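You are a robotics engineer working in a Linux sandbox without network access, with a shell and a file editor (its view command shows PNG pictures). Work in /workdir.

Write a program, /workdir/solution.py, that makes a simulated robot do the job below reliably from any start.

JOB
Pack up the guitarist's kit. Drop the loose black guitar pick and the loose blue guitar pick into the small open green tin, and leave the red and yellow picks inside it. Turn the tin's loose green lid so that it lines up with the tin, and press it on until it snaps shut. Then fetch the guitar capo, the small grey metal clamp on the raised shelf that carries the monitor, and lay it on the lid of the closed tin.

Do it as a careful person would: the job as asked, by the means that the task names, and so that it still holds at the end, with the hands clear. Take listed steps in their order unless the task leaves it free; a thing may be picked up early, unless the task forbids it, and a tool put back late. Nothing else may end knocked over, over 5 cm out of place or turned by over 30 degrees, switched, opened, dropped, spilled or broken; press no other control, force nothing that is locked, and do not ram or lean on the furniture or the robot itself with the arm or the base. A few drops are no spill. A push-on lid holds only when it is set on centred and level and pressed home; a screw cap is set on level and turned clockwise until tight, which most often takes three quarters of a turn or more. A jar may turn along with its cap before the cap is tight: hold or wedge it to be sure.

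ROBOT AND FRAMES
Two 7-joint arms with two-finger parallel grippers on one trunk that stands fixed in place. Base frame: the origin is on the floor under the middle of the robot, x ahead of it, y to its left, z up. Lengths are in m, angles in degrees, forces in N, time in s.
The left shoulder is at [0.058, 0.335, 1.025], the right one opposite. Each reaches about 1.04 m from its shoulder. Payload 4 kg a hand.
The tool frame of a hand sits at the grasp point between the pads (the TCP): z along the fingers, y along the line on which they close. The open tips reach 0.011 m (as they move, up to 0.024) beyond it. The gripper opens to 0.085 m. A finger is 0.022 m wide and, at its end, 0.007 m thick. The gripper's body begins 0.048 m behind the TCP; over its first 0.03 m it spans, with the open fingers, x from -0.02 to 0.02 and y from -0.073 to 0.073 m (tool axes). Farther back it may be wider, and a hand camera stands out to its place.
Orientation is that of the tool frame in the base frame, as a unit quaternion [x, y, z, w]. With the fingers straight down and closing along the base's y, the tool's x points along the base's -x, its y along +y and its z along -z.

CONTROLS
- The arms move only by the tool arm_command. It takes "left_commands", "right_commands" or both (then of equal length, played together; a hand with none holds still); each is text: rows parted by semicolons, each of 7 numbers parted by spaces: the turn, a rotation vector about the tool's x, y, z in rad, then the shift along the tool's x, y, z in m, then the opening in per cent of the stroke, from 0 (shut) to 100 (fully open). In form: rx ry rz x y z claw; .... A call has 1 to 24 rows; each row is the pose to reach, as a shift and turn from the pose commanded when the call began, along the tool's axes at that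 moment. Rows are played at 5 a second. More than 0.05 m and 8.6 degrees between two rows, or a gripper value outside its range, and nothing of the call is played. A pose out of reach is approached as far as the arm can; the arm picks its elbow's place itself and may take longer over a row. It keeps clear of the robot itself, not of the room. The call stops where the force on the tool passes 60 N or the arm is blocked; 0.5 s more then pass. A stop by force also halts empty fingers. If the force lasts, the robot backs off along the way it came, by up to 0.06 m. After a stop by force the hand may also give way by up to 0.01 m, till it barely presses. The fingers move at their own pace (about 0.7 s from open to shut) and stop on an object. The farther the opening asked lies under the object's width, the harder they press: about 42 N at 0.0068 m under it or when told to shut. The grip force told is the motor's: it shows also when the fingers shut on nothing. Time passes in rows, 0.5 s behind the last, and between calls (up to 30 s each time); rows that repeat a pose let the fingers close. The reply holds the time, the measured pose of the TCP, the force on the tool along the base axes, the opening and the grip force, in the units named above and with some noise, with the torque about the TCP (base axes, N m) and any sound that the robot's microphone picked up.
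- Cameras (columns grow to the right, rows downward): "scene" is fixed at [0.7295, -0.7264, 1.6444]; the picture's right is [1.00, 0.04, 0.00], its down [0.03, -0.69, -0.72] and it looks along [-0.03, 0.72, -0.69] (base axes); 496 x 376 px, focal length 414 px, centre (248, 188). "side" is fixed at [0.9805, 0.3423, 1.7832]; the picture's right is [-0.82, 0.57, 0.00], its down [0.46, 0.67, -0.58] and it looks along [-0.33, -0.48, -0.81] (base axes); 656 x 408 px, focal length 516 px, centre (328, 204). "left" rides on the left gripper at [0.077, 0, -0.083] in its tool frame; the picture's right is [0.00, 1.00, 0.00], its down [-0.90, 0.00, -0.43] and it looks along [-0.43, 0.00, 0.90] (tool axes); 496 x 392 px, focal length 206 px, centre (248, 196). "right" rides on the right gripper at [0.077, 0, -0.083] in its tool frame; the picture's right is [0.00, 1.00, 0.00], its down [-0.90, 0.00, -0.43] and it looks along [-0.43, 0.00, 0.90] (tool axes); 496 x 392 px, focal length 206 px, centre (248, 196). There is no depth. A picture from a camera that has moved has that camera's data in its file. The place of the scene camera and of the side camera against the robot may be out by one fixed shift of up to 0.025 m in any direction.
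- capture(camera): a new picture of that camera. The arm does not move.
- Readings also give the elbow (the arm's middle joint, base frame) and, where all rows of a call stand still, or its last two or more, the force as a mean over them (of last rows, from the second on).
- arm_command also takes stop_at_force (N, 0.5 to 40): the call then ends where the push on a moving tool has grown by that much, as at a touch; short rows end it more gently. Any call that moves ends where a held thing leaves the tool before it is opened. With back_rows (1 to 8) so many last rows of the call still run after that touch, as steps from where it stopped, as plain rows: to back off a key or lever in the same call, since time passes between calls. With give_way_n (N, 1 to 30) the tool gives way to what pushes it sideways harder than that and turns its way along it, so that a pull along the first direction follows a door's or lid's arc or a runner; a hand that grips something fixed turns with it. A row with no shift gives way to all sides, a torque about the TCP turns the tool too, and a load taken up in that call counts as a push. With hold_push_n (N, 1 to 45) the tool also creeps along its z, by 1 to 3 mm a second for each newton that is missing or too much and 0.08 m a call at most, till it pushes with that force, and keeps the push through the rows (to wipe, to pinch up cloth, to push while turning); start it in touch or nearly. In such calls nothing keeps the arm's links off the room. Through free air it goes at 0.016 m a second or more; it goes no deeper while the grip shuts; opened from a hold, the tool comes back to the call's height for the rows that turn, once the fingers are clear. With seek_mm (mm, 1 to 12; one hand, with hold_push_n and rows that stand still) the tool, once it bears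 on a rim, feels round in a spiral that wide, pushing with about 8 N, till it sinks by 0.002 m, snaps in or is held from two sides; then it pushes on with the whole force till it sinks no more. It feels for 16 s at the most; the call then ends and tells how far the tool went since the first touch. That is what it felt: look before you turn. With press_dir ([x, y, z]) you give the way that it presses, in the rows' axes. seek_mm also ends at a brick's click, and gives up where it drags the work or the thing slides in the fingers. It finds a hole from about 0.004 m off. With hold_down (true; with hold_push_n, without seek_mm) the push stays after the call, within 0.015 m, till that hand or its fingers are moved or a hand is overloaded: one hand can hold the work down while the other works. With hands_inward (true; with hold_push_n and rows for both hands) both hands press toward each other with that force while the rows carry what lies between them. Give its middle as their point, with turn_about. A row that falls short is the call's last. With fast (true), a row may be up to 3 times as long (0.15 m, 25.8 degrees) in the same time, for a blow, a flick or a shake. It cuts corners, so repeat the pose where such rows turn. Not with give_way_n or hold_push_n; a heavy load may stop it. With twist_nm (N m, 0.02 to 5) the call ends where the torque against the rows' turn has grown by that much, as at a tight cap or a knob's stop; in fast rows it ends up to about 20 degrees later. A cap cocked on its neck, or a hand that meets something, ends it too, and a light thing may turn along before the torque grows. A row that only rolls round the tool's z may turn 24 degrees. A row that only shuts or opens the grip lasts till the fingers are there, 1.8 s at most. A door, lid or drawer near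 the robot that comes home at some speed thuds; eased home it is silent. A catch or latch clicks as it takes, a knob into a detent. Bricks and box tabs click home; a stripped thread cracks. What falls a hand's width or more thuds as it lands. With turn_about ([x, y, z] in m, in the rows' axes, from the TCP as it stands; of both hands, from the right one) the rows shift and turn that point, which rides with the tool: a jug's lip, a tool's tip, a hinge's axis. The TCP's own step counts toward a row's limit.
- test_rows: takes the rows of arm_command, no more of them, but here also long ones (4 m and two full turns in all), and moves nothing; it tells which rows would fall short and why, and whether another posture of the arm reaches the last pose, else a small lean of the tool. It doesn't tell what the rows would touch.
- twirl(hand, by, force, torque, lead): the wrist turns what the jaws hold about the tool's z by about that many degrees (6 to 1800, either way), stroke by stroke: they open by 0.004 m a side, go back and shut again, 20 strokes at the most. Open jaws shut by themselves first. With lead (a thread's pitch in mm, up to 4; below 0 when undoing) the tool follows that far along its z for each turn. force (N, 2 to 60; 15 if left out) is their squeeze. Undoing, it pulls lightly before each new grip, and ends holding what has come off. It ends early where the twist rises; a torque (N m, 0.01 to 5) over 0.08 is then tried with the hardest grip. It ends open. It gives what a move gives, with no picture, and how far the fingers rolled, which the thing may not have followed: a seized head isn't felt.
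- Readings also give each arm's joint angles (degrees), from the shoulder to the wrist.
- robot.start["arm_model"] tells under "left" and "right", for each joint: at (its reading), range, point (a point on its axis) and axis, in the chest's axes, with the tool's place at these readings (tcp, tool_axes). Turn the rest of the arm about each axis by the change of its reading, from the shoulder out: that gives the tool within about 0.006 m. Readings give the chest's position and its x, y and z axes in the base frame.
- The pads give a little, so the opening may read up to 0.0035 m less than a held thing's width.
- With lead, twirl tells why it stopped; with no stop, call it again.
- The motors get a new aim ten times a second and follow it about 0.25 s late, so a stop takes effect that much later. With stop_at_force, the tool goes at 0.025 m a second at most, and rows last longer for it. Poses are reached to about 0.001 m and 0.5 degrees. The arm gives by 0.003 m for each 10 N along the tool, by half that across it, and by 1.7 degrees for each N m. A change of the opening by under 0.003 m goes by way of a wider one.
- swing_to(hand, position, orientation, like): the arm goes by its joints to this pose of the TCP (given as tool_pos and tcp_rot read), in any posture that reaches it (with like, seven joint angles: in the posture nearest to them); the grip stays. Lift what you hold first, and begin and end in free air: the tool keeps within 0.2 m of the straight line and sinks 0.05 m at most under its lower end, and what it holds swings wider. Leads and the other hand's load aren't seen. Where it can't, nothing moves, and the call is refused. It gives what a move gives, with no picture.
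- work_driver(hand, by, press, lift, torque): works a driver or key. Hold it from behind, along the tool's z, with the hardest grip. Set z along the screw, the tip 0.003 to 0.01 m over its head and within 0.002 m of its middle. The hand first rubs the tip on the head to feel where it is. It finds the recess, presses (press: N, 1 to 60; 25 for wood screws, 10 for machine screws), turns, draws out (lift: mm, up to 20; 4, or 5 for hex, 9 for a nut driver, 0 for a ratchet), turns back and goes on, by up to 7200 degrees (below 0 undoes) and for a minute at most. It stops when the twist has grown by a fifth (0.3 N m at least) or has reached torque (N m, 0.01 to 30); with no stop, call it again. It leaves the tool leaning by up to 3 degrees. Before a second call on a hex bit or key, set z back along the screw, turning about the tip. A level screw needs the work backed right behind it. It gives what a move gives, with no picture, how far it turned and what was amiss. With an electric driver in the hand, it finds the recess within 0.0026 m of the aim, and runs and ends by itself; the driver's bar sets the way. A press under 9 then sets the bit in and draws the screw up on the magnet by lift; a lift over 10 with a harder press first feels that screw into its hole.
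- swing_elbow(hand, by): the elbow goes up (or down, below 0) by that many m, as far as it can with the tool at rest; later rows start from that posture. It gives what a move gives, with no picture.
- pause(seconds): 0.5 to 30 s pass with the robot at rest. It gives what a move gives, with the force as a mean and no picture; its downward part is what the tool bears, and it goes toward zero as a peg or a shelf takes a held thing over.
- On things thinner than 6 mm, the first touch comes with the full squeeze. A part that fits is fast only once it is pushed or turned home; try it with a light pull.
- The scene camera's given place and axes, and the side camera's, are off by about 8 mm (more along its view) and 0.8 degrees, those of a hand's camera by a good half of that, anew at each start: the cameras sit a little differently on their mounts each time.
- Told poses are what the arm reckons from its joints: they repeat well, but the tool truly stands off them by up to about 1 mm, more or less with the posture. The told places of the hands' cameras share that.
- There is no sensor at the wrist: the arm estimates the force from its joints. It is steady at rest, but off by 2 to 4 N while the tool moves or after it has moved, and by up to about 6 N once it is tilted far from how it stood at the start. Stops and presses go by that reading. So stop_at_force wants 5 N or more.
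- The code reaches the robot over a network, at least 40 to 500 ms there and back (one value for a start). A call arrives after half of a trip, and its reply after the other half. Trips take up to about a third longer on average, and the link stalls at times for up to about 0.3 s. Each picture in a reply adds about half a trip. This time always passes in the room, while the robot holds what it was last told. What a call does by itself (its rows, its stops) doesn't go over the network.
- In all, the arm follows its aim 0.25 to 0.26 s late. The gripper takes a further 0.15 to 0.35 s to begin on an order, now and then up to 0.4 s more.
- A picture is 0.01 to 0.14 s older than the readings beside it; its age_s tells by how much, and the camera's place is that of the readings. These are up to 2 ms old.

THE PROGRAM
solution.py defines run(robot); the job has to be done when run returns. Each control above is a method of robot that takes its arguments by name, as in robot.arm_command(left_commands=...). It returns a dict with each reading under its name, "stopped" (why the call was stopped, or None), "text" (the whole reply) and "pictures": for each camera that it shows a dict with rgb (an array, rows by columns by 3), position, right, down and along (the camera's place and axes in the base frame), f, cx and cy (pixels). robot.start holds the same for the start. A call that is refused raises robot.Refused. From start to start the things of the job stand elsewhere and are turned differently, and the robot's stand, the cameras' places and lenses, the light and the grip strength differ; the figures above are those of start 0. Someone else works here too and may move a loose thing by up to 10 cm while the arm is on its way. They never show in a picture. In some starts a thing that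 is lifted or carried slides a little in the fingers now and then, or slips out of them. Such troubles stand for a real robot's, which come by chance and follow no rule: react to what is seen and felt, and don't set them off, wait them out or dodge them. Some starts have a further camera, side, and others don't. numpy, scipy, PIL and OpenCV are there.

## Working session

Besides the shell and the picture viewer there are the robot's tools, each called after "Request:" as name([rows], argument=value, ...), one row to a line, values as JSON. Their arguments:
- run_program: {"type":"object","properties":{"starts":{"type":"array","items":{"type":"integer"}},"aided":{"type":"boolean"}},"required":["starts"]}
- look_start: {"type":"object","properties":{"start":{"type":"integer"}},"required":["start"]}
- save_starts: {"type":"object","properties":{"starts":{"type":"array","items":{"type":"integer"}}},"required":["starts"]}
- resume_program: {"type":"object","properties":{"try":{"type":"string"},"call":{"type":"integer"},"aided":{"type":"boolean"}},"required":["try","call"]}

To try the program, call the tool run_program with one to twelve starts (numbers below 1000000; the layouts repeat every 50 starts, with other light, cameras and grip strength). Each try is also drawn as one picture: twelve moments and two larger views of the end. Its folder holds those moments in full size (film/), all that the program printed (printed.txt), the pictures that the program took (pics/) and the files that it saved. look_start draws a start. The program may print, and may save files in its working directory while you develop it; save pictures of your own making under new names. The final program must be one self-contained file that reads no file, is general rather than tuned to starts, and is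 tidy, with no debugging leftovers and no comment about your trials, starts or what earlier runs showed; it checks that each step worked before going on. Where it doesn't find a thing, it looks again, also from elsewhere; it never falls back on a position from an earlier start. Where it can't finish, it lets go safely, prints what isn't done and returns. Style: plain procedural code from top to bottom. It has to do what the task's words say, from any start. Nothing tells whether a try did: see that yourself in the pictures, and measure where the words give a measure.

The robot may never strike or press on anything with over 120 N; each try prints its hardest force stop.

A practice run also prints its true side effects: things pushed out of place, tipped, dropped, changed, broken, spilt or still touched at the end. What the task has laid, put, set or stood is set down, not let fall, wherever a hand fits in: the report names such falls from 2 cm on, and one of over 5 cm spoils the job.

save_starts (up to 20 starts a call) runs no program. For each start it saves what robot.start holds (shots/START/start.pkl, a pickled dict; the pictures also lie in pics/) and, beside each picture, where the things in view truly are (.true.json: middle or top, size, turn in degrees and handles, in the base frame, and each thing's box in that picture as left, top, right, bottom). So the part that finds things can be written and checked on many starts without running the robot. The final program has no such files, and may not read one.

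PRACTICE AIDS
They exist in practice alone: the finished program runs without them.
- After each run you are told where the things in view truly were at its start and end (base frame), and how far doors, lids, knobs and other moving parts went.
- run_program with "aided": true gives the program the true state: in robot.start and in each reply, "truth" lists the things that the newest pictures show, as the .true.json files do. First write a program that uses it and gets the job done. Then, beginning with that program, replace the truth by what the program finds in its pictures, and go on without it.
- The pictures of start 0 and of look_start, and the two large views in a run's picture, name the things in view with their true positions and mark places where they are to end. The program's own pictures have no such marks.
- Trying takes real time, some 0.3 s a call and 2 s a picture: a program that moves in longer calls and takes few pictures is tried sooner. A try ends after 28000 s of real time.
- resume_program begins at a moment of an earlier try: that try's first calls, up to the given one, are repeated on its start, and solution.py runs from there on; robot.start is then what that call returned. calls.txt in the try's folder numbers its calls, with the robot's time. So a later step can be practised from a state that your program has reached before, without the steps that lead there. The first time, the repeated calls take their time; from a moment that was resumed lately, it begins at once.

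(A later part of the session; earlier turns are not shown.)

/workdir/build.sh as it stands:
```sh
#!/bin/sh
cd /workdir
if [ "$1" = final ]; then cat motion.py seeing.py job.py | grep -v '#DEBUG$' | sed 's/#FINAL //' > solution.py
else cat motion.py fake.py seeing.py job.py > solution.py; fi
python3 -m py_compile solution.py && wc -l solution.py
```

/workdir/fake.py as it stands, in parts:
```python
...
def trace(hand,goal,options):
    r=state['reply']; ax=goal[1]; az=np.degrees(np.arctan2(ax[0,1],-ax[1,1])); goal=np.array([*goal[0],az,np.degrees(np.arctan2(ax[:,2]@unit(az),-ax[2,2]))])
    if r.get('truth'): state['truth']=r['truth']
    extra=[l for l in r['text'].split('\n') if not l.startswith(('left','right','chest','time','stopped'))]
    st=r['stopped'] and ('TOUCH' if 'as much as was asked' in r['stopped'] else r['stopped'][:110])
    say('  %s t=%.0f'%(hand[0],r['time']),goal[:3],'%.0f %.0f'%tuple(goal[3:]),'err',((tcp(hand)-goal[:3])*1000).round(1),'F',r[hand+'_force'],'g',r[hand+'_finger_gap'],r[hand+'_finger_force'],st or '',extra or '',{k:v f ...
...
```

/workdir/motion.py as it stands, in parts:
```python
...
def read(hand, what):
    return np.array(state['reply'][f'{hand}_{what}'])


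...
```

```bash
cd /workdir && ./sm.py '078*'; for f in runs/078*/trace.txt; do grep HEIGHT $f | tr '\n' ' ' | sed 's/HEIGHT //g'; echo; done; grep -B5 -A3 'HEIGHT left 1.6' runs/077_start156/trace.txt | cut -c1-210;  grep -B3 -A1 'HEIGHT right 4.7' runs/077_start139/trace.txt | cut -c1-210; python3 - <<'E'
import glob,re,numpy as np,collections
rows=collections.defaultdict(list)
for f in sorted(glob.glob('runs/0*_start*/trace.txt')):
    if int(f[5:8]) not in (49,50,51,52,53,54,56,64,65,71,72): continue
    L=open(f).read().split('\n'); on=False
    for l in L:
        if l.startswith('LOOK'): on=l.endswith('pinch')
        m=re.match(r"  (\w) t=\S+ \[(.*?)\] (\S+) (\S+) err \[(.*?)\] F (\[.*?\]).*'stop_at_force': 5",l)
        if on and m:
            e=np.array(m[5].split(),float); rows[(f[5:-10],m[1])].append((float(e[2]),eval(m[6])[2])); on=False
for k,r in rows.items():
    v=[a for a,_ in r]
    if max(v)-min(v)>0.8: print(k,r)
print(sum(len(r) for r in rows.values()))
E
```

```text
078_start164 t=181 looks 22 pbla+ c+ pblu+ c+ L S:tin snap+ S:capo C laid+ | Done.
078_start167 t=210 looks 22 pbla+ c+ pblu- pblu+ c+ L S:tin snap+ S:capo C laid+ | Done.
078_start168 t=221 looks 24 pbla- pbla+ c+ pblu- pblu- pblu+ c+ L snap+ S:capo C laid+ | Done.
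078_start171 t=193 looks 21 pbla+ c+ pblu+ c+ L snap+ S:capo C C laid+ | Done.
right -3.3 right -3.3 left -3.1 
right -3.5 right -3.6 right -3.5 left -3.7 
right -2.9 right -3.1 left -3.4 left -3.5 left -3.4 left -3.1 
right -4.0 left -3.5 left -2.9 
  l t=78 [0.7474 0.3197 0.8735] -26 49 err [ 0.5  0.9 -0.2] F [-0.8, -2.6, 1.5] g 0.0504 0.0    J [-39, 56, -47, 97, -79, -4, 128]
LOOK 9 left pinch
   saw blue [   0.7556    0.3128    0.8212 -115.5   ] off [-0.4 -2.2] z 0.2 turn -0.5 tilt 0
  l t=80 [0.7461 0.3163 0.8585] -25 49 err [0.8 0.6 0.4] F [-0.8, -1.4, 2.4] g 0.0323 0.1   {'stop_at_force': 8} J [-41, 61, -54, 98, -68, -11, 121]
  l t=83 [0.7461 0.3163 0.8345] -25 49 err [ 0.7  0.5 10.6] F [-1.0, -2.1, 2.1] g 0.0323 0.3 TOUCH  {'stop_at_force': 5} J [-42, 64, -56, 98, -64, -13, 119]
HEIGHT left 1.6
  l t=84 [0.7468 0.3168 0.842 ] -26 49 err [-0.2 -0.4  1.7] F [-0.1, -3.1, 4.8] g 0.0255 8.1    J [-43, 65, -57, 98, -62, -14, 118]
  l t=86 [0.7468 0.3168 0.852 ] -26 49 err [-0.1  0.2 -0.4] F [0.1, -2.2, 1.3] g 0.0255 8.7    J [-42, 62, -56, 98, -64, -13, 118]
PINCH blue ('left', 0, 90, 49) True
   saw black [  0.6707   0.0677   0.8212 111.875 ] off [0.7 0.7] z 0.2 turn -0.1 tilt 0
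  r t=53 [0.6725 0.068  0.8604] 22 17 err [ 0.   0.1 -0.4] F [-0.4, 2.0, 0.9] g 0.0325 0.0   {'stop_at_force': 8} J [28, 57, -18, 54, 24, 55, -24]
  r t=55 [0.6725 0.068  0.8364] 22 17 err [-0.4  0.2 13.7] F [0.4, 1.2, 1.6] g 0.0319 0.1 TOUCH  {'stop_at_force': 5} J [28, 58, -18, 55, 24, 54, -25]
HEIGHT right 4.7
  r t=57 [0.6721 0.0682 0.8439] 22 17 err [ 0.5 -0.2  1.9] F [0.3, -0.2, 3.2] g 0.0249 1.4    J [27, 58, -18, 55, 24, 54, -25]
('049_start102', 'l') [(9.9, 0.0), (9.9, 1.7), (9.5, 4.9), (10.4, 2.9), (9.2, 4.7)]
('064_start113', 'l') [(21.9, 0.9), (9.4, 0.6), (9.3, 0.1)]
300
```

```bash
cd /workdir && for f in motion seeing job; do cp $f.py ${f}_079.py; done; ./build.sh
```

```text
1488 solution.py
```

Request:
run_program(starts=[121,172,173,174,176,177,178,179,180,181,185,187], aided=false)

```text
start 121: the program ran to its end; ended at 214 s after 98 calls; force stops 0; side effects: none; picture: runs/079_start121/film.png
truly, at the start (base frame, m): guitar pick middle [0.813, -0.043, 0.821], turned -146.0 degrees; pick tin middle [0.734, 0.078, 0.83], turned -112.0 degrees; guitar pick middle [0.888, 0.33, 0.821], turned 3.0 degrees; guitar capo middle [0.988, -0.308, 0.987], turned -93.0 degrees; tin lid middle [0.63, 0.2, 0.824], turned -90.0 degrees
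truly, at the end (base frame, m): guitar pick middle [0.742, 0.082, 0.826], turned -149.0 degrees; pick tin middle [0.741, 0.082, 0.83], turned -112.0 degrees; guitar pick middle [0.741, 0.081, 0.827], turned -20.0 degrees; guitar capo middle [0.745, 0.085, 0.852], turned -50.0 degrees; tin lid middle [0.741, 0.082, 0.838], turned -112.0 degrees; gel wrist rest middle [0.596, -0.61, 0.828]; keypad zero key middle [0.71, -0.472, 0.827], slid to -0.0 (shut 0.0, open 0.002); pop filter middle [0.378, -0.865, 1.02], turned to -0.0 degrees (shut 0.0, open -60.0); second ctrl key middle [0.71, -0.376, 0.827], slid to -0.0 (shut 0.0, open 0.002); keypad enter key middle [0.719, -0.517, 0.827], slid to -0.0 (shut 0.0, open 0.002); second fn key middle [0.71, -0.353, 0.827], slid to -0.0 (shut 0.0, open 0.002); menu key middle [0.71, -0.332, 0.827], slid to -0.0 (shut 0.0, open 0.002); second shift key middle [0.728, -0.364, 0.827], slid to -0.0 (shut 0.0, open 0.002); second alt key middle [0.71, -0.309, 0.827], slid to -0.0 (shut 0.0, open 0.002); instant print middle [0.825, 0.472, 0.981], turned -86.0 degrees; slash key middle [0.728, -0.33, 0.827], slid to -0.0 (shut 0.0, open 0.002)
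truly, parts that move: keypad zero key slides from 0 (shut) to 2 (open) mm: -0 at the start, -0 to -0 on the way, -0 at the end; second ctrl key slides from 0 (shut) to 2 (open) mm: -0 at the start, -0 to -0 on the way, -0 at the end; pop filter turns from 0 (shut) to -60 (open) degrees: -0 at the start, -0 to -0 on the way, -0 at the end; second fn key slides from 0 (shut) to 2 (open) mm: -0 at the start, -0 to -0 on the way, -0 at the end; keypad enter key slides from 0 (shut) to 2 (open) mm: -0 at the start, -0 to -0 on the way, -0 at the end; menu key slides from 0 (shut) to 2 (open) mm: -0 at the start, -0 to -0 on the way, -0 at the end; second shift key slides from 0 (shut) to 2 (open) mm: -0 at the start, -0 to -0 on the way, -0 at the end; second alt key slides from 0 (shut) to 2 (open) mm: -0 at the start, -0 to -0 on the way, -0 at the end
Done.

start 172: the program ran to its end; ended at 185 s after 102 calls; force stops 0; side effects: none; picture: runs/079_start172/film.png
truly, at the start (base frame, m): guitar pick middle [0.532, 0.124, 0.821], turned 70.0 degrees; pick tin middle [0.671, -0.014, 0.83], turned -31.0 degrees; guitar pick middle [0.592, 0.11, 0.821], turned -160.0 degrees; guitar capo middle [0.988, -0.308, 0.987], turned -93.0 degrees; tin lid middle [0.63, 0.2, 0.824], turned -90.0 degrees
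truly, at the end (base frame, m): guitar pick middle [0.68, -0.014, 0.825], turned 26.0 degrees; pick tin middle [0.679, -0.014, 0.83], turned -33.0 degrees; guitar pick middle [0.68, -0.014, 0.827], turned -153.0 degrees; guitar capo middle [0.681, -0.013, 0.852], turned -69.0 degrees; tin lid middle [0.679, -0.014, 0.838], turned -33.0 degrees; gel wrist rest middle [0.596, -0.609, 0.828]; pop filter middle [0.378, -0.865, 1.02], turned to -0.0 degrees (shut 0.0, open -60.0); keypad zero key middle [0.71, -0.471, 0.827], slid to -0.0 (shut 0.0, open 0.002); forward arrow key middle [0.71, -0.439, 0.827], slid to -0.0 (shut 0.0, open 0.002); keypad dot key middle [0.71, -0.499, 0.827], slid to -0.0 (shut 0.0, open 0.002); down arrow key middle [0.71, -0.421, 0.827], slid to -0.0 (shut 0.0, open 0.002); back arrow key middle [0.71, -0.403, 0.827], slid to -0.0 (shut 0.0, open 0.002); second ctrl key middle [0.71, -0.375, 0.827], slid to -0.0 (shut 0.0, open 0.002); keypad enter key middle [0.719, -0.517, 0.827], slid to -0.0 (shut 0.0, open 0.002); keypad one key middle [0.728, -0.462, 0.827], slid to -0.0 (shut 0.0, open 0.002); second fn key middle [0.71, -0.353, 0.827], slid to -0.0 (shut 0.0, open 0.002)
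truly, parts that move: forward arrow key slides from 0 (shut) to 2 (open) mm: -0 at the start, -0 to -0 on the way, -0 at the end; keypad zero key slides from 0 (shut) to 2 (open) mm: -0 at the start, -0 to -0 on the way, -0 at the end; down arrow key slides from 0 (shut) to 2 (open) mm: -0 at the start, -0 to -0 on the way, -0 at the end; back arrow key slides from 0 (shut) to 2 (open) mm: -0 at the start, -0 to -0 on the way, -0 at the end; keypad dot key slides from 0 (shut) to 2 (open) mm: -0 at the start, -0 to -0 on the way, -0 at the end; second ctrl key slides from 0 (shut) to 2 (open) mm: -0 at the start, -0 to -0 on the way, -0 at the end; pop filter turns from 0 (shut) to -60 (open) degrees: -0 at the start, -0 to -0 on the way, -0 at the end; second fn key slides from 0 (shut) to 2 (open) mm: -0 at the start, -0 to -0 on the way, -0 at the end
Done.

start 173: the program ran to its end; ended at 229 s after 111 calls; force stops 0; side effects: none; picture: runs/079_start173/film.png
truly, at the start (base frame, m): guitar pick middle [0.679, -0.071, 0.821], turned -94.0 degrees; pick tin middle [0.782, 0.187, 0.83], turned 34.0 degrees; guitar pick middle [0.761, -0.056, 0.821], turned -88.0 degrees; guitar capo middle [0.988, -0.308, 0.987], turned -93.0 degrees; tin lid middle [0.63, 0.2, 0.824], turned -90.0 degrees
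truly, at the end (base frame, m): guitar pick middle [0.79, 0.185, 0.826], turned -143.0 degrees; pick tin middle [0.789, 0.185, 0.83], turned 35.0 degrees; guitar pick middle [0.787, 0.184, 0.827], turned -11.0 degrees; guitar capo middle [0.793, 0.189, 0.853], turned -59.0 degrees; tin lid middle [0.79, 0.185, 0.839], turned -145.0 degrees; gel wrist rest middle [0.596, -0.61, 0.828]; pop filter middle [0.378, -0.865, 1.02], turned to -0.0 degrees (shut 0.0, open -60.0); keypad zero key middle [0.71, -0.472, 0.827], slid to -0.0 (shut 0.0, open 0.002); forward arrow key middle [0.71, -0.44, 0.827], slid to -0.0 (shut 0.0, open 0.002); down arrow key middle [0.71, -0.421, 0.827], slid to -0.0 (shut 0.0, open 0.002); keypad dot key middle [0.71, -0.499, 0.827], slid to -0.0 (shut 0.0, open 0.002); back arrow key middle [0.71, -0.403, 0.827], slid to -0.0 (shut 0.0, open 0.002); second ctrl key middle [0.71, -0.376, 0.827], slid to -0.0 (shut 0.0, open 0.002); keypad enter key middle [0.719, -0.517, 0.827], slid to -0.0 (shut 0.0, open 0.002); second fn key middle [0.71, -0.353, 0.827], slid to -0.0 (shut 0.0, open 0.002); keypad one key middle [0.728, -0.462, 0.827], slid to -0.0 (shut 0.0, open 0.002)
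truly, parts that move: forward arrow key slides from 0 (shut) to 2 (open) mm: -0 at the start, -0 to -0 on the way, -0 at the end; keypad zero key slides from 0 (shut) to 2 (open) mm: -0 at the start, -0 to -0 on the way, -0 at the end; down arrow key slides from 0 (shut) to 2 (open) mm: -0 at the start, -0 to -0 on the way, -0 at the end; back arrow key slides from 0 (shut) to 2 (open) mm: -0 at the start, -0 to -0 on the way, -0 at the end; keypad dot key slides from 0 (shut) to 2 (open) mm: -0 at the start, -0 to -0 on the way, -0 at the end; second ctrl key slides from 0 (shut) to 2 (open) mm: -0 at the start, -0 to -0 on the way, -0 at the end; second fn key slides from 0 (shut) to 2 (open) mm: -0 at the start, -0 to -0 on the way, -0 at the end; pop filter turns from 0 (shut) to -60 (open) degrees: -0 at the start, -0 to -0 on the way, -0 at the end
Done.

start 174: the program ran to its end; ended at 218 s after 101 calls; force stops 0; side effects: none; picture: runs/079_start174/film.png
truly, at the start (base frame, m): guitar pick middle [0.836, -0.015, 0.821], turned -77.0 degrees; pick tin middle [0.697, -0.025, 0.83], turned 173.0 degrees; guitar pick middle [0.788, 0.178, 0.821], turned -103.0 degrees; guitar capo middle [0.988, -0.358, 0.987], turned -93.0 degrees; tin lid middle [0.63, 0.15, 0.824], turned -90.0 degrees
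truly, at the end (base frame, m): guitar pick middle [0.697, -0.022, 0.825], turned -88.0 degrees; pick tin middle [0.703, -0.02, 0.83], turned 173.0 degrees; guitar pick middle [0.698, -0.013, 0.827], turned -142.0 degrees; guitar capo middle [0.706, -0.019, 0.852], turned -79.0 degrees; tin lid middle [0.703, -0.02, 0.838], turned -7.0 degrees; gel wrist rest middle [0.596, -0.659, 0.828]; keypad zero key middle [0.71, -0.521, 0.827], slid to -0.0 (shut 0.0, open 0.002); second alt key middle [0.71, -0.359, 0.827], slid to -0.0 (shut 0.0, open 0.002); second shift key middle [0.728, -0.414, 0.827], slid to -0.0 (shut 0.0, open 0.002); keypad enter key middle [0.719, -0.567, 0.827], slid to -0.0 (shut 0.0, open 0.002); slash key middle [0.728, -0.38, 0.827], slid to -0.0 (shut 0.0, open 0.002); dot key middle [0.728, -0.361, 0.827], slid to -0.0 (shut 0.0, open 0.002); instant print middle [0.825, 0.422, 0.981], turned -86.0 degrees; comma key middle [0.728, -0.343, 0.827], slid to -0.0 (shut 0.0, open 0.002); enter key middle [0.747, -0.419, 0.827], slid to -0.0 (shut 0.0, open 0.002); space key middle [0.71, -0.293, 0.827], slid to -0.0 (shut 0.0, open 0.002)
truly, parts that move: second ctrl key slides from 0 (shut) to 2 (open) mm: -0 at the start, -0 to -0 on the way, -0 at the end; forward arrow key slides from 0 (shut) to 2 (open) mm: -0 at the start, -0 to -0 on the way, -0 at the end; second fn key slides from 0 (shut) to 2 (open) mm: -0 at the start, -0 to -0 on the way, -0 at the end; menu key slides from 0 (shut) to 2 (open) mm: -0 at the start, -0 to -0 on the way, -0 at the end; keypad zero key slides from 0 (shut) to 2 (open) mm: -0 at the start, -0 to -0 on the way, -0 at the end; second alt key slides from 0 (shut) to 2 (open) mm: -0 at the start, -0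 to -0 on the way, -0 at the end; second shift key slides from 0 (shut) to 2 (open) mm: -0 at the start, -0 to -0 on the way, -0 at the end; slash key slides from 0 (shut) to 2 (open) mm: -0 at the start, -0 to -0 on the way, -0 at the end
Done.

start 176: the program ran to its end; ended at 229 s after 120 calls; force stops 0; side effects: none; picture: runs/079_start176/film.png
truly, at the start (base frame, m): guitar pick middle [0.509, -0.077, 0.821], turned -157.0 degrees; pick tin middle [0.695, 0.016, 0.83], turned -73.0 degrees; guitar pick middle [0.874, 0.02, 0.821], turned 147.0 degrees; guitar capo middle [0.988, -0.358, 0.987], turned -93.0 degrees; tin lid middle [0.63, 0.15, 0.824], turned -90.0 degrees
truly, at the end (base frame, m): guitar pick middle [0.7, 0.013, 0.825], turned -153.0 degrees; pick tin middle [0.701, 0.013, 0.83], turned -73.0 degrees; guitar pick middle [0.702, 0.013, 0.827], turned 153.0 degrees; guitar capo middle [0.704, 0.016, 0.853], turned -50.0 degrees; tin lid middle [0.701, 0.013, 0.839], turned -72.0 degrees; gel wrist rest middle [0.596, -0.66, 0.828]; back arrow key middle [0.71, -0.453, 0.827], slid to -0.0 (shut 0.0, open 0.002); down arrow key middle [0.71, -0.471, 0.827], slid to -0.0 (shut 0.0, open 0.002); forward arrow key middle [0.71, -0.49, 0.827], slid to -0.0 (shut 0.0, open 0.002); second ctrl key middle [0.71, -0.426, 0.827], slid to -0.0 (shut 0.0, open 0.002); second fn key middle [0.71, -0.403, 0.827], slid to -0.0 (shut 0.0, open 0.002); keypad zero key middle [0.71, -0.522, 0.827], slid to -0.0 (shut 0.0, open 0.002); menu key middle [0.71, -0.382, 0.827], slid to -0.0 (shut 0.0, open 0.002); second alt key middle [0.71, -0.359, 0.827], slid to -0.0 (shut 0.0, open 0.002); up arrow key middle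 [0.728, -0.471, 0.827], slid to -0.0 (shut 0.0, open 0.002); second shift key middle [0.728, -0.414, 0.827], slid to -0.0 (shut 0.0, open 0.002)
truly, parts that move: back arrow key slides from 0 (shut) to 2 (open) mm: -0 at the start, -0 to -0 on the way, -0 at the end; down arrow key slides from 0 (shut) to 2 (open) mm: -0 at the start, -0 to -0 on the way, -0 at the end; second ctrl key slides from 0 (shut) to 2 (open) mm: -0 at the start, -0 to -0 on the way, -0 at the end; forward arrow key slides from 0 (shut) to 2 (open) mm: -0 at the start, -0 to -0 on the way, -0 at the end; second fn key slides from 0 (shut) to 2 (open) mm: -0 at the start, -0 to -0 on the way, -0 at the end; menu key slides from 0 (shut) to 2 (open) mm: -0 at the start, -0 to -0 on the way, -0 at the end; keypad zero key slides from 0 (shut) to 2 (open) mm: -0 at the start, -0 to -0 on the way, -0 at the end; second alt key slides from 0 (shut) to 2 (open) mm: -0 at the start, -0 to -0 on the way, -0 at the end
Done.

start 177: the program ran to its end; ended at 305 s after 156 calls; force stops 0; side effects: none; picture: runs/079_start177/film.png
truly, at the start (base frame, m): guitar pick middle [0.808, -0.057, 0.821], turned -62.0 degrees; pick tin middle [0.634, 0.3, 0.83], turned -125.0 degrees; guitar pick middle [0.54, 0.082, 0.821], turned 88.0 degrees; guitar capo middle [0.988, -0.308, 0.987], turned -93.0 degrees; tin lid middle [0.63, 0.2, 0.824], turned -90.0 degrees; pop filter middle [0.378, -0.865, 1.02], turned to -0.0 degrees (shut 0.0, open -60.0); gel wrist rest middle [0.596, -0.61, 0.828]
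truly, at the end (base frame, m): guitar pick middle [0.644, 0.303, 0.826], turned -1.0 degrees; pick tin middle [0.642, 0.304, 0.83], turned -124.0 degrees; guitar pick middle [0.644, 0.31, 0.827], turned 162.0 degrees; guitar capo middle [0.641, 0.304, 0.852], turned -40.0 degrees; tin lid middle [0.642, 0.304, 0.838], turned -124.0 degrees; gel wrist rest middle [0.596, -0.61, 0.828]; guitar pick middle [0.627, 0.312, 0.825], turned -34.0 degrees; guitar pick middle [0.657, 0.292, 0.825], turned -34.0 degrees; pop filter middle [0.378, -0.865, 1.02], turned to -0.0 degrees (shut 0.0, open -60.0); instant print middle [0.825, 0.472, 0.981], turned -86.0 degrees; second shift key middle [0.728, -0.364, 0.827], slid to -0.0 (shut 0.0, open 0.002)
truly, parts that move: pop filter turns from 0 (shut) to -60 (open) degrees: -0 at the start, -0 to -0 on the way, -0 at the end; keypad zero key slides from 0 (shut) to 2 (open) mm: -0 at the start, -0 to -0 on the way, -0 at the end; down arrow key slides from 0 (shut) to 2 (open) mm: -0 at the start, -0 to -0 on the way, -0 at the end; second ctrl key slides from 0 (shut) to 2 (open) mm: -0 at the start, -0 to -0 on the way, -0 at the end; keypad enter key slides from 0 (shut) to 2 (open) mm: -0 at the start, -0 to -0 on the way, -0 at the end; keypad two key slides from 0 (shut) to 2 (open) mm: -0 at the start, -0 to -0 on the way, -0 at the end; second fn key slides from 0 (shut) to 2 (open) mm: -0 at the start, -0 to -0 on the way, -0 at the end; second shift key slides from 0 (shut) to 2 (open) mm: -0 at the start, -0 to -0 on the way, -0 at the end
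Done.

start 178: the program ran to its end; ended at 232 s after 113 calls; force stops 0; side effects: none; picture: runs/079_start178/film.png
truly, at the start (base frame, m): guitar pick middle [0.539, 0.006, 0.821], turned -2.0 degrees; pick tin middle [0.687, -0.022, 0.83], turned -73.0 degrees; guitar pick middle [0.575, -0.093, 0.821], turned -16.0 degrees; guitar capo middle [0.988, -0.308, 0.987], turned -93.0 degrees; tin lid middle [0.63, 0.2, 0.824], turned -90.0 degrees; alt key middle [0.71, -0.177, 0.827], slid to -0.0 (shut 0.0, open 0.002); fn key middle [0.71, -0.154, 0.827], slid to -0.0 (shut 0.0, open 0.002); ctrl key middle [0.71, -0.128, 0.827], slid to -0.0 (shut 0.0, open 0.002); guitar pick middle [0.671, -0.029, 0.825], turned 17.0 degrees; space key middle [0.71, -0.243, 0.827], slid to -0.0 (shut 0.0, open 0.002); letter x key middle [0.728, -0.183, 0.827], slid to -0.0 (shut 0.0, open 0.002); letter z key middle [0.728, -0.165, 0.827], slid to -0.0 (shut 0.0, open 0.002); letter c key middle [0.728, -0.202, 0.827], slid to -0.0 (shut 0.0, open 0.002); shift key middle [0.728, -0.135, 0.827], slid to -0.0 (shut 0.0, open 0.002); letter v key middle [0.728, -0.22, 0.827], slid to -0.0 (shut 0.0, open 0.002)
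truly, at the end (base frame, m): guitar pick middle [0.691, -0.015, 0.826], turned 25.0 degrees; pick tin middle [0.69, -0.015, 0.83], turned -73.0 degrees; guitar pick middle [0.69, -0.015, 0.827], turned 24.0 degrees; guitar capo middle [0.692, -0.009, 0.853], turned -48.0 degrees; tin lid middle [0.69, -0.014, 0.839], turned -73.0 degrees; gel wrist rest middle [0.596, -0.61, 0.828]; keypad zero key middle [0.71, -0.472, 0.827], slid to -0.0 (shut 0.0, open 0.002); pop filter middle [0.378, -0.865, 1.02], turned to -0.0 degrees (shut 0.0, open -60.0); second ctrl key middle [0.71, -0.376, 0.827], slid to -0.0 (shut 0.0, open 0.002); keypad enter key middle [0.719, -0.517, 0.827], slid to -0.0 (shut 0.0, open 0.002); second shift key middle [0.728, -0.364, 0.827], slid to -0.0 (shut 0.0, open 0.002); second alt key middle [0.71, -0.309, 0.827], slid to -0.0 (shut 0.0, open 0.002); instant print middle [0.825, 0.472, 0.981], turned -86.0 degrees
truly, parts that move: alt key slides from 0 (shut) to 2 (open) mm: -0 at the start, -0 to -0 on the way, -0 at the end; fn key slides from 0 (shut) to 2 (open) mm: -0 at the start, -0 to -0 on the way, -0 at the end; ctrl key slides from 0 (shut) to 2 (open) mm: -0 at the start, -0 to -0 on the way, -0 at the end; space key slides from 0 (shut) to 2 (open) mm: -0 at the start, -0 to -0 on the way, -0 at the end; letter x key slides from 0 (shut) to 2 (open) mm: -0 at the start, -0 to -0 on the way, -0 at the end; letter z key slides from 0 (shut) to 2 (open) mm: -0 at the start, -0 to -0 on the way, -0 at the end; letter c key slides from 0 (shut) to 2 (open) mm: -0 at the start, -0 to -0 on the way, -0 at the end; shift key slides from 0 (shut) to 2 (open) mm: -0 at the start, -0 to -0 on the way, -0 at the end
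Done.

start 179: the program ran to its end; ended at 226 s after 127 calls; force stops 0; side effects: none; picture: runs/079_start179/film.png
truly, at the start (base frame, m): guitar pick middle [0.516, 0.038, 0.821], turned -156.0 degrees; pick tin middle [0.602, 0.082, 0.83], turned 87.0 degrees; guitar pick middle [0.831, 0.098, 0.821], turned 140.0 degrees; guitar capo middle [0.988, -0.308, 0.987], turned -93.0 degrees; tin lid middle [0.63, 0.2, 0.824], turned -90.0 degrees; guitar pick middle [0.583, 0.085, 0.825], turned 177.0 degrees
truly, at the end (base frame, m): guitar pick middle [0.608, 0.081, 0.825], turned -142.0 degrees; pick tin middle [0.606, 0.082, 0.83], turned 88.0 degrees; guitar pick middle [0.606, 0.083, 0.826], turned 155.0 degrees; guitar capo middle [0.603, 0.088, 0.852], turned -39.0 degrees; tin lid middle [0.606, 0.082, 0.838], turned -92.0 degrees; gel wrist rest middle [0.596, -0.61, 0.828]; pop filter middle [0.378, -0.865, 1.02], turned to -0.0 degrees (shut 0.0, open -60.0); menu key middle [0.71, -0.332, 0.827], slid to -0.0 (shut 0.0, open 0.002); second shift key middle [0.728, -0.364, 0.827], slid to -0.0 (shut 0.0, open 0.002); second alt key middle [0.71, -0.309, 0.827], slid to -0.0 (shut 0.0, open 0.002); instant print middle [0.825, 0.472, 0.981], turned -86.0 degrees; slash key middle [0.728, -0.33, 0.827], slid to -0.0 (shut 0.0, open 0.002)
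truly, parts that move: keypad zero key slides from 0 (shut) to 2 (open) mm: -0 at the start, -0 to -0 on the way, -0 at the end; keypad dot key slides from 0 (shut) to 2 (open) mm: -0 at the start, -0 to -0 on the way, -0 at the end; second ctrl key slides from 0 (shut) to 2 (open) mm: -0 at the start, -0 to -0 on the way, -0 at the end; pop filter turns from 0 (shut) to -60 (open) degrees: -0 at the start, -0 to -0 on the way, -0 at the end; keypad enter key slides from 0 (shut) to 2 (open) mm: -0 at the start, -0 to -0 on the way, -0 at the end; menu key slides from 0 (shut) to 2 (open) mm: -0 at the start, -0 to -0 on the way, -0 at the end; keypad three key slides from 0 (shut) to 2 (open) mm: -0 at the start, -0 to -0 on the way, -0 at the end; second shift key slides from 0 (shut) to 2 (open) mm: -0 at the start, -0 to -0 on the way, -0 at the end
Done.

start 180: the program ran to its end; ended at 215 s after 107 calls; force stops 0; side effects: none; picture: runs/079_start180/film.png
truly, at the start (base frame, m): guitar pick middle [0.744, -0.029, 0.821], turned 117.0 degrees; pick tin middle [0.608, 0.032, 0.83], turned 16.0 degrees; guitar pick middle [0.747, 0.155, 0.821], turned 62.0 degrees; guitar capo middle [0.988, -0.308, 0.987], turned -93.0 degrees; tin lid middle [0.63, 0.2, 0.824], turned -90.0 degrees; guitar pick middle [0.614, 0.016, 0.825], turned 106.0 degrees; alt key middle [0.71, -0.177, 0.827], slid to -0.0 (shut 0.0, open 0.002); fn key middle [0.71, -0.154, 0.827], slid to -0.0 (shut 0.0, open 0.002); space key middle [0.71, -0.243, 0.827], slid to -0.0 (shut 0.0, open 0.002); ctrl key middle [0.71, -0.128, 0.827], slid to -0.0 (shut 0.0, open 0.002); guitar pick middle [0.605, 0.051, 0.825], turned 106.0 degrees
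truly, at the end (base frame, m): guitar pick middle [0.616, 0.027, 0.825], turned 152.0 degrees; pick tin middle [0.617, 0.029, 0.83], turned 16.0 degrees; guitar pick middle [0.617, 0.03, 0.826], turned 33.0 degrees; guitar capo middle [0.619, 0.033, 0.853], turned -69.0 degrees; tin lid middle [0.617, 0.028, 0.839], turned -164.0 degrees; gel wrist rest middle [0.596, -0.61, 0.828]; keypad zero key middle [0.71, -0.472, 0.827], slid to -0.0 (shut 0.0, open 0.002); pop filter middle [0.378, -0.865, 1.02], turned to -0.0 degrees (shut 0.0, open -60.0); second ctrl key middle [0.71, -0.376, 0.827], slid to -0.0 (shut 0.0, open 0.002); keypad enter key middle [0.719, -0.517, 0.827], slid to -0.0 (shut 0.0, open 0.002); second fn key middle [0.71, -0.353, 0.827], slid to -0.0 (shut 0.0, open 0.002); menu key middle [0.71, -0.332, 0.827], slid to -0.0 (shut 0.0, open 0.002); second shift key middle [0.728, -0.364, 0.827], slid to -0.0 (shut 0.0, open 0.002); second alt key middle [0.71, -0.309, 0.827], slid to -0.0 (shut 0.0, open 0.002); instant print middle [0.825, 0.472, 0.981], turned -86.0 degrees; slash key middle [0.728, -0.33, 0.827], slid to -0.0 (shut 0.0, open 0.002)
truly, parts that move: alt key slides from 0 (shut) to 2 (open) mm: -0 at the start, -0 to -0 on the way, -0 at the end; fn key slides from 0 (shut) to 2 (open) mm: -0 at the start, -0 to -0 on the way, -0 at the end; space key slides from 0 (shut) to 2 (open) mm: -0 at the start, -0 to -0 on the way, -0 at the end; ctrl key slides from 0 (shut) to 2 (open) mm: -0 at the start, -0 to -0 on the way, -0 at the end; forward arrow key slides from 0 (shut) to 2 (open) mm: -0 at the start, -0 to -0 on the way, -0 at the end; keypad zero key slides from 0 (shut) to 2 (open) mm: -0 at the start, -0 to -0 on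 the way, -0 at the end; down arrow key slides from 0 (shut) to 2 (open) mm: -0 at the start, -0 to -0 on the way, -0 at the end; back arrow key slides from 0 (shut) to 2 (open) mm: -0 at the start, -0 to -0 on the way, -0 at the end
Done.

start 181: the program ran to its end; ended at 224 s after 110 calls; force stops 0; side effects: none; picture: runs/079_start181/film.png
truly, at the start (base frame, m): guitar pick middle [0.722, -0.02, 0.821], turned -71.0 degrees; pick tin middle [0.539, -0.011, 0.83], turned -179.0 degrees; guitar pick middle [0.728, 0.134, 0.821], turned 114.0 degrees; guitar capo middle [0.988, -0.258, 0.987], turned -93.0 degrees; tin lid middle [0.63, 0.25, 0.824], turned -90.0 degrees; guitar pick middle [0.537, -0.03, 0.825], turned -89.0 degrees; guitar pick middle [0.537, 0.006, 0.825], turned -89.0 degrees
truly, at the end (base frame, m): guitar pick middle [0.546, -0.015, 0.825], turned -35.0 degrees; pick tin middle [0.548, -0.014, 0.83], turned -178.0 degrees; guitar pick middle [0.546, -0.015, 0.826], turned 145.0 degrees; guitar capo middle [0.549, -0.008, 0.853], turned -69.0 degrees; tin lid middle [0.548, -0.014, 0.839], turned -178.0 degrees; gel wrist rest middle [0.596, -0.56, 0.828]; pop filter middle [0.378, -0.815, 1.02], turned to -0.0 degrees (shut 0.0, open -60.0); keypad zero key middle [0.71, -0.422, 0.827], slid to -0.0 (shut 0.0, open 0.002); keypad enter key middle [0.719, -0.467, 0.827], slid to -0.0 (shut 0.0, open 0.002); second ctrl key middle [0.71, -0.326, 0.827], slid to -0.0 (shut 0.0, open 0.002); second fn key middle [0.71, -0.303, 0.827], slid to -0.0 (shut 0.0, open 0.002); instant print middle [0.825, 0.522, 0.981], turned -86.0 degrees; menu key middle [0.71, -0.282, 0.827], slid to -0.0 (shut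 0.0, open 0.002)
truly, parts that move: pop filter turns from 0 (shut) to -60 (open) degrees: -0 at the start, -0 to -0 on the way, -0 at the end; keypad zero key slides from 0 (shut) to 2 (open) mm: -0 at the start, -0 to -0 on the way, -0 at the end; keypad enter key slides from 0 (shut) to 2 (open) mm: -0 at the start, -0 to -0 on the way, -0 at the end; keypad three key slides from 0 (shut) to 2 (open) mm: -0 at the start, -0 to -0 on the way, -0 at the end; keypad two key slides from 0 (shut) to 2 (open) mm: -0 at the start, -0 to -0 on the way, -0 at the end; second ctrl key slides from 0 (shut) to 2 (open) mm: -0 at the start, -0 to -0 on the way, -0 at the end; second fn key slides from 0 (shut) to 2 (open) mm: -0 at the start, -0 to -0 on the way, -0 at the end; menu key slides from 0 (shut) to 2 (open) mm: -0 at the start, -0 to -0 on the way, -0 at the end
Done.

start 185: the program ran to its end; ended at 333 s after 150 calls; force stops 0; side effects: none; picture: runs/079_start185/film.png
truly, at the start (base frame, m): guitar pick middle [0.695, 0.057, 0.821], turned 4.0 degrees; pick tin middle [0.539, -0.049, 0.83], turned -67.0 degrees; guitar pick middle [0.845, 0.132, 0.821], turned 106.0 degrees; guitar capo middle [0.988, -0.308, 0.987], turned -93.0 degrees; tin lid middle [0.63, 0.2, 0.824], turned -90.0 degrees; guitar pick middle [0.524, -0.057, 0.825], turned 23.0 degrees; guitar pick middle [0.557, -0.043, 0.825], turned 23.0 degrees
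truly, at the end (base frame, m): guitar pick middle [0.546, -0.052, 0.825], turned -38.0 degrees; pick tin middle [0.545, -0.053, 0.83], turned -67.0 degrees; guitar pick middle [0.545, -0.053, 0.826], turned 141.0 degrees; guitar capo middle [0.548, -0.054, 0.853], turned -50.0 degrees; tin lid middle [0.545, -0.053, 0.839], turned -67.0 degrees; gel wrist rest middle [0.596, -0.61, 0.828]; pop filter middle [0.378, -0.865, 1.02], turned to -0.0 degrees (shut 0.0, open -60.0); keypad zero key middle [0.71, -0.472, 0.827], slid to -0.0 (shut 0.0, open 0.002); forward arrow key middle [0.71, -0.44, 0.827], slid to -0.0 (shut 0.0, open 0.002); keypad dot key middle [0.71, -0.499, 0.827], slid to -0.0 (shut 0.0, open 0.002); down arrow key middle [0.71, -0.421, 0.827], slid to -0.0 (shut 0.0, open 0.002); back arrow key middle [0.71, -0.403, 0.827], slid to -0.0 (shut 0.0, open 0.002); second ctrl key middle [0.71, -0.376, 0.827], slid to -0.0 (shut 0.0, open 0.002); keypad enter key middle [0.719, -0.517, 0.827], slid to -0.0 (shut 0.0, open 0.002); second fn key middle [0.71, -0.353, 0.827], slid to -0.0 (shut 0.0, open 0.002); keypad one key middle [0.728, -0.462, 0.827], slid to -0.0 (shut 0.0, open 0.002)
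truly, parts that move: forward arrow key slides from 0 (shut) to 2 (open) mm: -0 at the start, -0 to -0 on the way, -0 at the end; keypad zero key slides from 0 (shut) to 2 (open) mm: -0 at the start, -0 to -0 on the way, -0 at the end; down arrow key slides from 0 (shut) to 2 (open) mm: -0 at the start, -0 to -0 on the way, -0 at the end; back arrow key slides from 0 (shut) to 2 (open) mm: -0 at the start, -0 to -0 on the way, -0 at the end; second ctrl key slides from 0 (shut) to 2 (open) mm: -0 at the start, -0 to -0 on the way, -0 at the end; pop filter turns from 0 (shut) to -60 (open) degrees: -0 at the start, -0 to -0 on the way, -0 at the end; second fn key slides from 0 (shut) to 2 (open) mm: -0 at the start, -0 to -0 on the way, -0 at the end; keypad enter key slides from 0 (shut) to 2 (open) mm: -0 at the start, -0 to -0 on the way, -0 at the end
Done.

start 187: the program ran to its end; ended at 209 s after 97 calls; force stops 0; side effects: none; picture: runs/079_start187/film.png
truly, at the start (base frame, m): guitar pick middle [0.617, -0.018, 0.821], turned -63.0 degrees; pick tin middle [0.673, 0.106, 0.83], turned -13.0 degrees; guitar pick middle [0.649, -0.048, 0.821], turned 160.0 degrees; guitar capo middle [0.988, -0.308, 0.987], turned -93.0 degrees; tin lid middle [0.63, 0.2, 0.824], turned -90.0 degrees
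truly, at the end (base frame, m): guitar pick middle [0.675, 0.102, 0.826], turned -20.0 degrees; pick tin middle [0.678, 0.101, 0.83], turned -13.0 degrees; guitar pick middle [0.678, 0.101, 0.827], turned 157.0 degrees; guitar capo middle [0.681, 0.105, 0.853], turned -69.0 degrees; tin lid middle [0.678, 0.101, 0.839], turned 167.0 degrees; gel wrist rest middle [0.596, -0.61, 0.828]; keypad zero key middle [0.71, -0.472, 0.827], slid to -0.0 (shut 0.0, open 0.002); pop filter middle [0.378, -0.865, 1.02], turned to -0.0 degrees (shut 0.0, open -60.0); keypad enter key middle [0.719, -0.517, 0.827], slid to -0.0 (shut 0.0, open 0.002); menu key middle [0.71, -0.332, 0.827], slid to -0.0 (shut 0.0, open 0.002); second shift key middle [0.728, -0.364, 0.827], slid to -0.0 (shut 0.0, open 0.002); second alt key middle [0.71, -0.309, 0.827], slid to -0.0 (shut 0.0, open 0.002); instant print middle [0.825, 0.472, 0.981], turned -86.0 degrees; slash key middle [0.728, -0.33, 0.827], slid to -0.0 (shut 0.0, open 0.002)
truly, parts that move: keypad zero key slides from 0 (shut) to 2 (open) mm: -0 at the start, -0 to -0 on the way, -0 at the end; keypad dot key slides from 0 (shut) to 2 (open) mm: -0 at the start, -0 to -0 on the way, -0 at the end; second ctrl key slides from 0 (shut) to 2 (open) mm: -0 at the start, -0 to -0 on the way, -0 at the end; pop filter turns from 0 (shut) to -60 (open) degrees: -0 at the start, -0 to -0 on the way, -0 at the end; keypad enter key slides from 0 (shut) to 2 (open) mm: -0 at the start, -0 to -0 on the way, -0 at the end; menu key slides from 0 (shut) to 2 (open) mm: -0 at the start, -0 to -0 on the way, -0 at the end; second shift key slides from 0 (shut) to 2 (open) mm: -0 at the start, -0 to -0 on the way, -0 at the end; second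 alt key slides from 0 (shut) to 2 (open) mm: -0 at the start, -0 to -0 on the way, -0 at the end
Done.
```

```bash
cd /workdir && ./sm.py '079*' ; ./build.sh final && wc -l solution.py && awk 'length>120' solution.py | head; grep -n 'DEBUG\|say(\|truth\|open(\|report(\|trace(' solution.py; python3 -m py_compile solution.py && echo ok
```

```text
079_start121 t=211 looks 20 pbla+ c+ pblu+ c+ L snap+ S:capo C laid+ | Done.
079_start172 t=185 looks 21 pbla- pbla+ c+ pblu+ c+ L snap+ S:capo C laid+ | Done.
079_start173 t=229 looks 24 pbla- pbla+ c+ pblu- pblu+ c+ L snap+ S:capo C laid+ | Done.
079_start174 t=201 looks 20 pbla+ c+ pblu+ c+ L snap+ S:capo C laid+ | Done.
079_start176 t=226 looks 24 pbla- pbla+ c+ pblu- pblu- pblu+ c+ L snap+ S:capo C laid+ | Done.
079_start177 t=305 looks 28 pbla- pbla+ c- pbla+ c- pbla+ c+ pblu+ c- pblu+ c+ L snap+ S:capo C laid+ | Done.
079_start178 t=216 looks 23 pbla+ c+ pblu+ c+ L S:lid L snap+ S:capo C laid+ | Done.
079_start179 t=222 looks 27 pbla- pbla- pbla+ c+ pblu- pblu+ c+ L snap+ S:capo C laid+ | Done.
079_start180 t=212 looks 21 pbla- pbla+ c+ pblu+ c+ L snap+ S:capo C laid+ | Done.
079_start181 t=218 looks 23 pbla+ c+ pblu+ c+ L S:lid L snap+ S:capo C laid+ | Done.
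079_start185 t=327 looks 31 pbla+ c- pbla- pbla+ c+ pblu+ c- pblu+ c+ L snap+ S:capo C C laid+ | Done.
079_start187 t=202 looks 22 pbla+ c+ pblu+ c+ L snap+ S:capo C laid+ | Done.
1436 solution.py
1436 solution.py
ok
```

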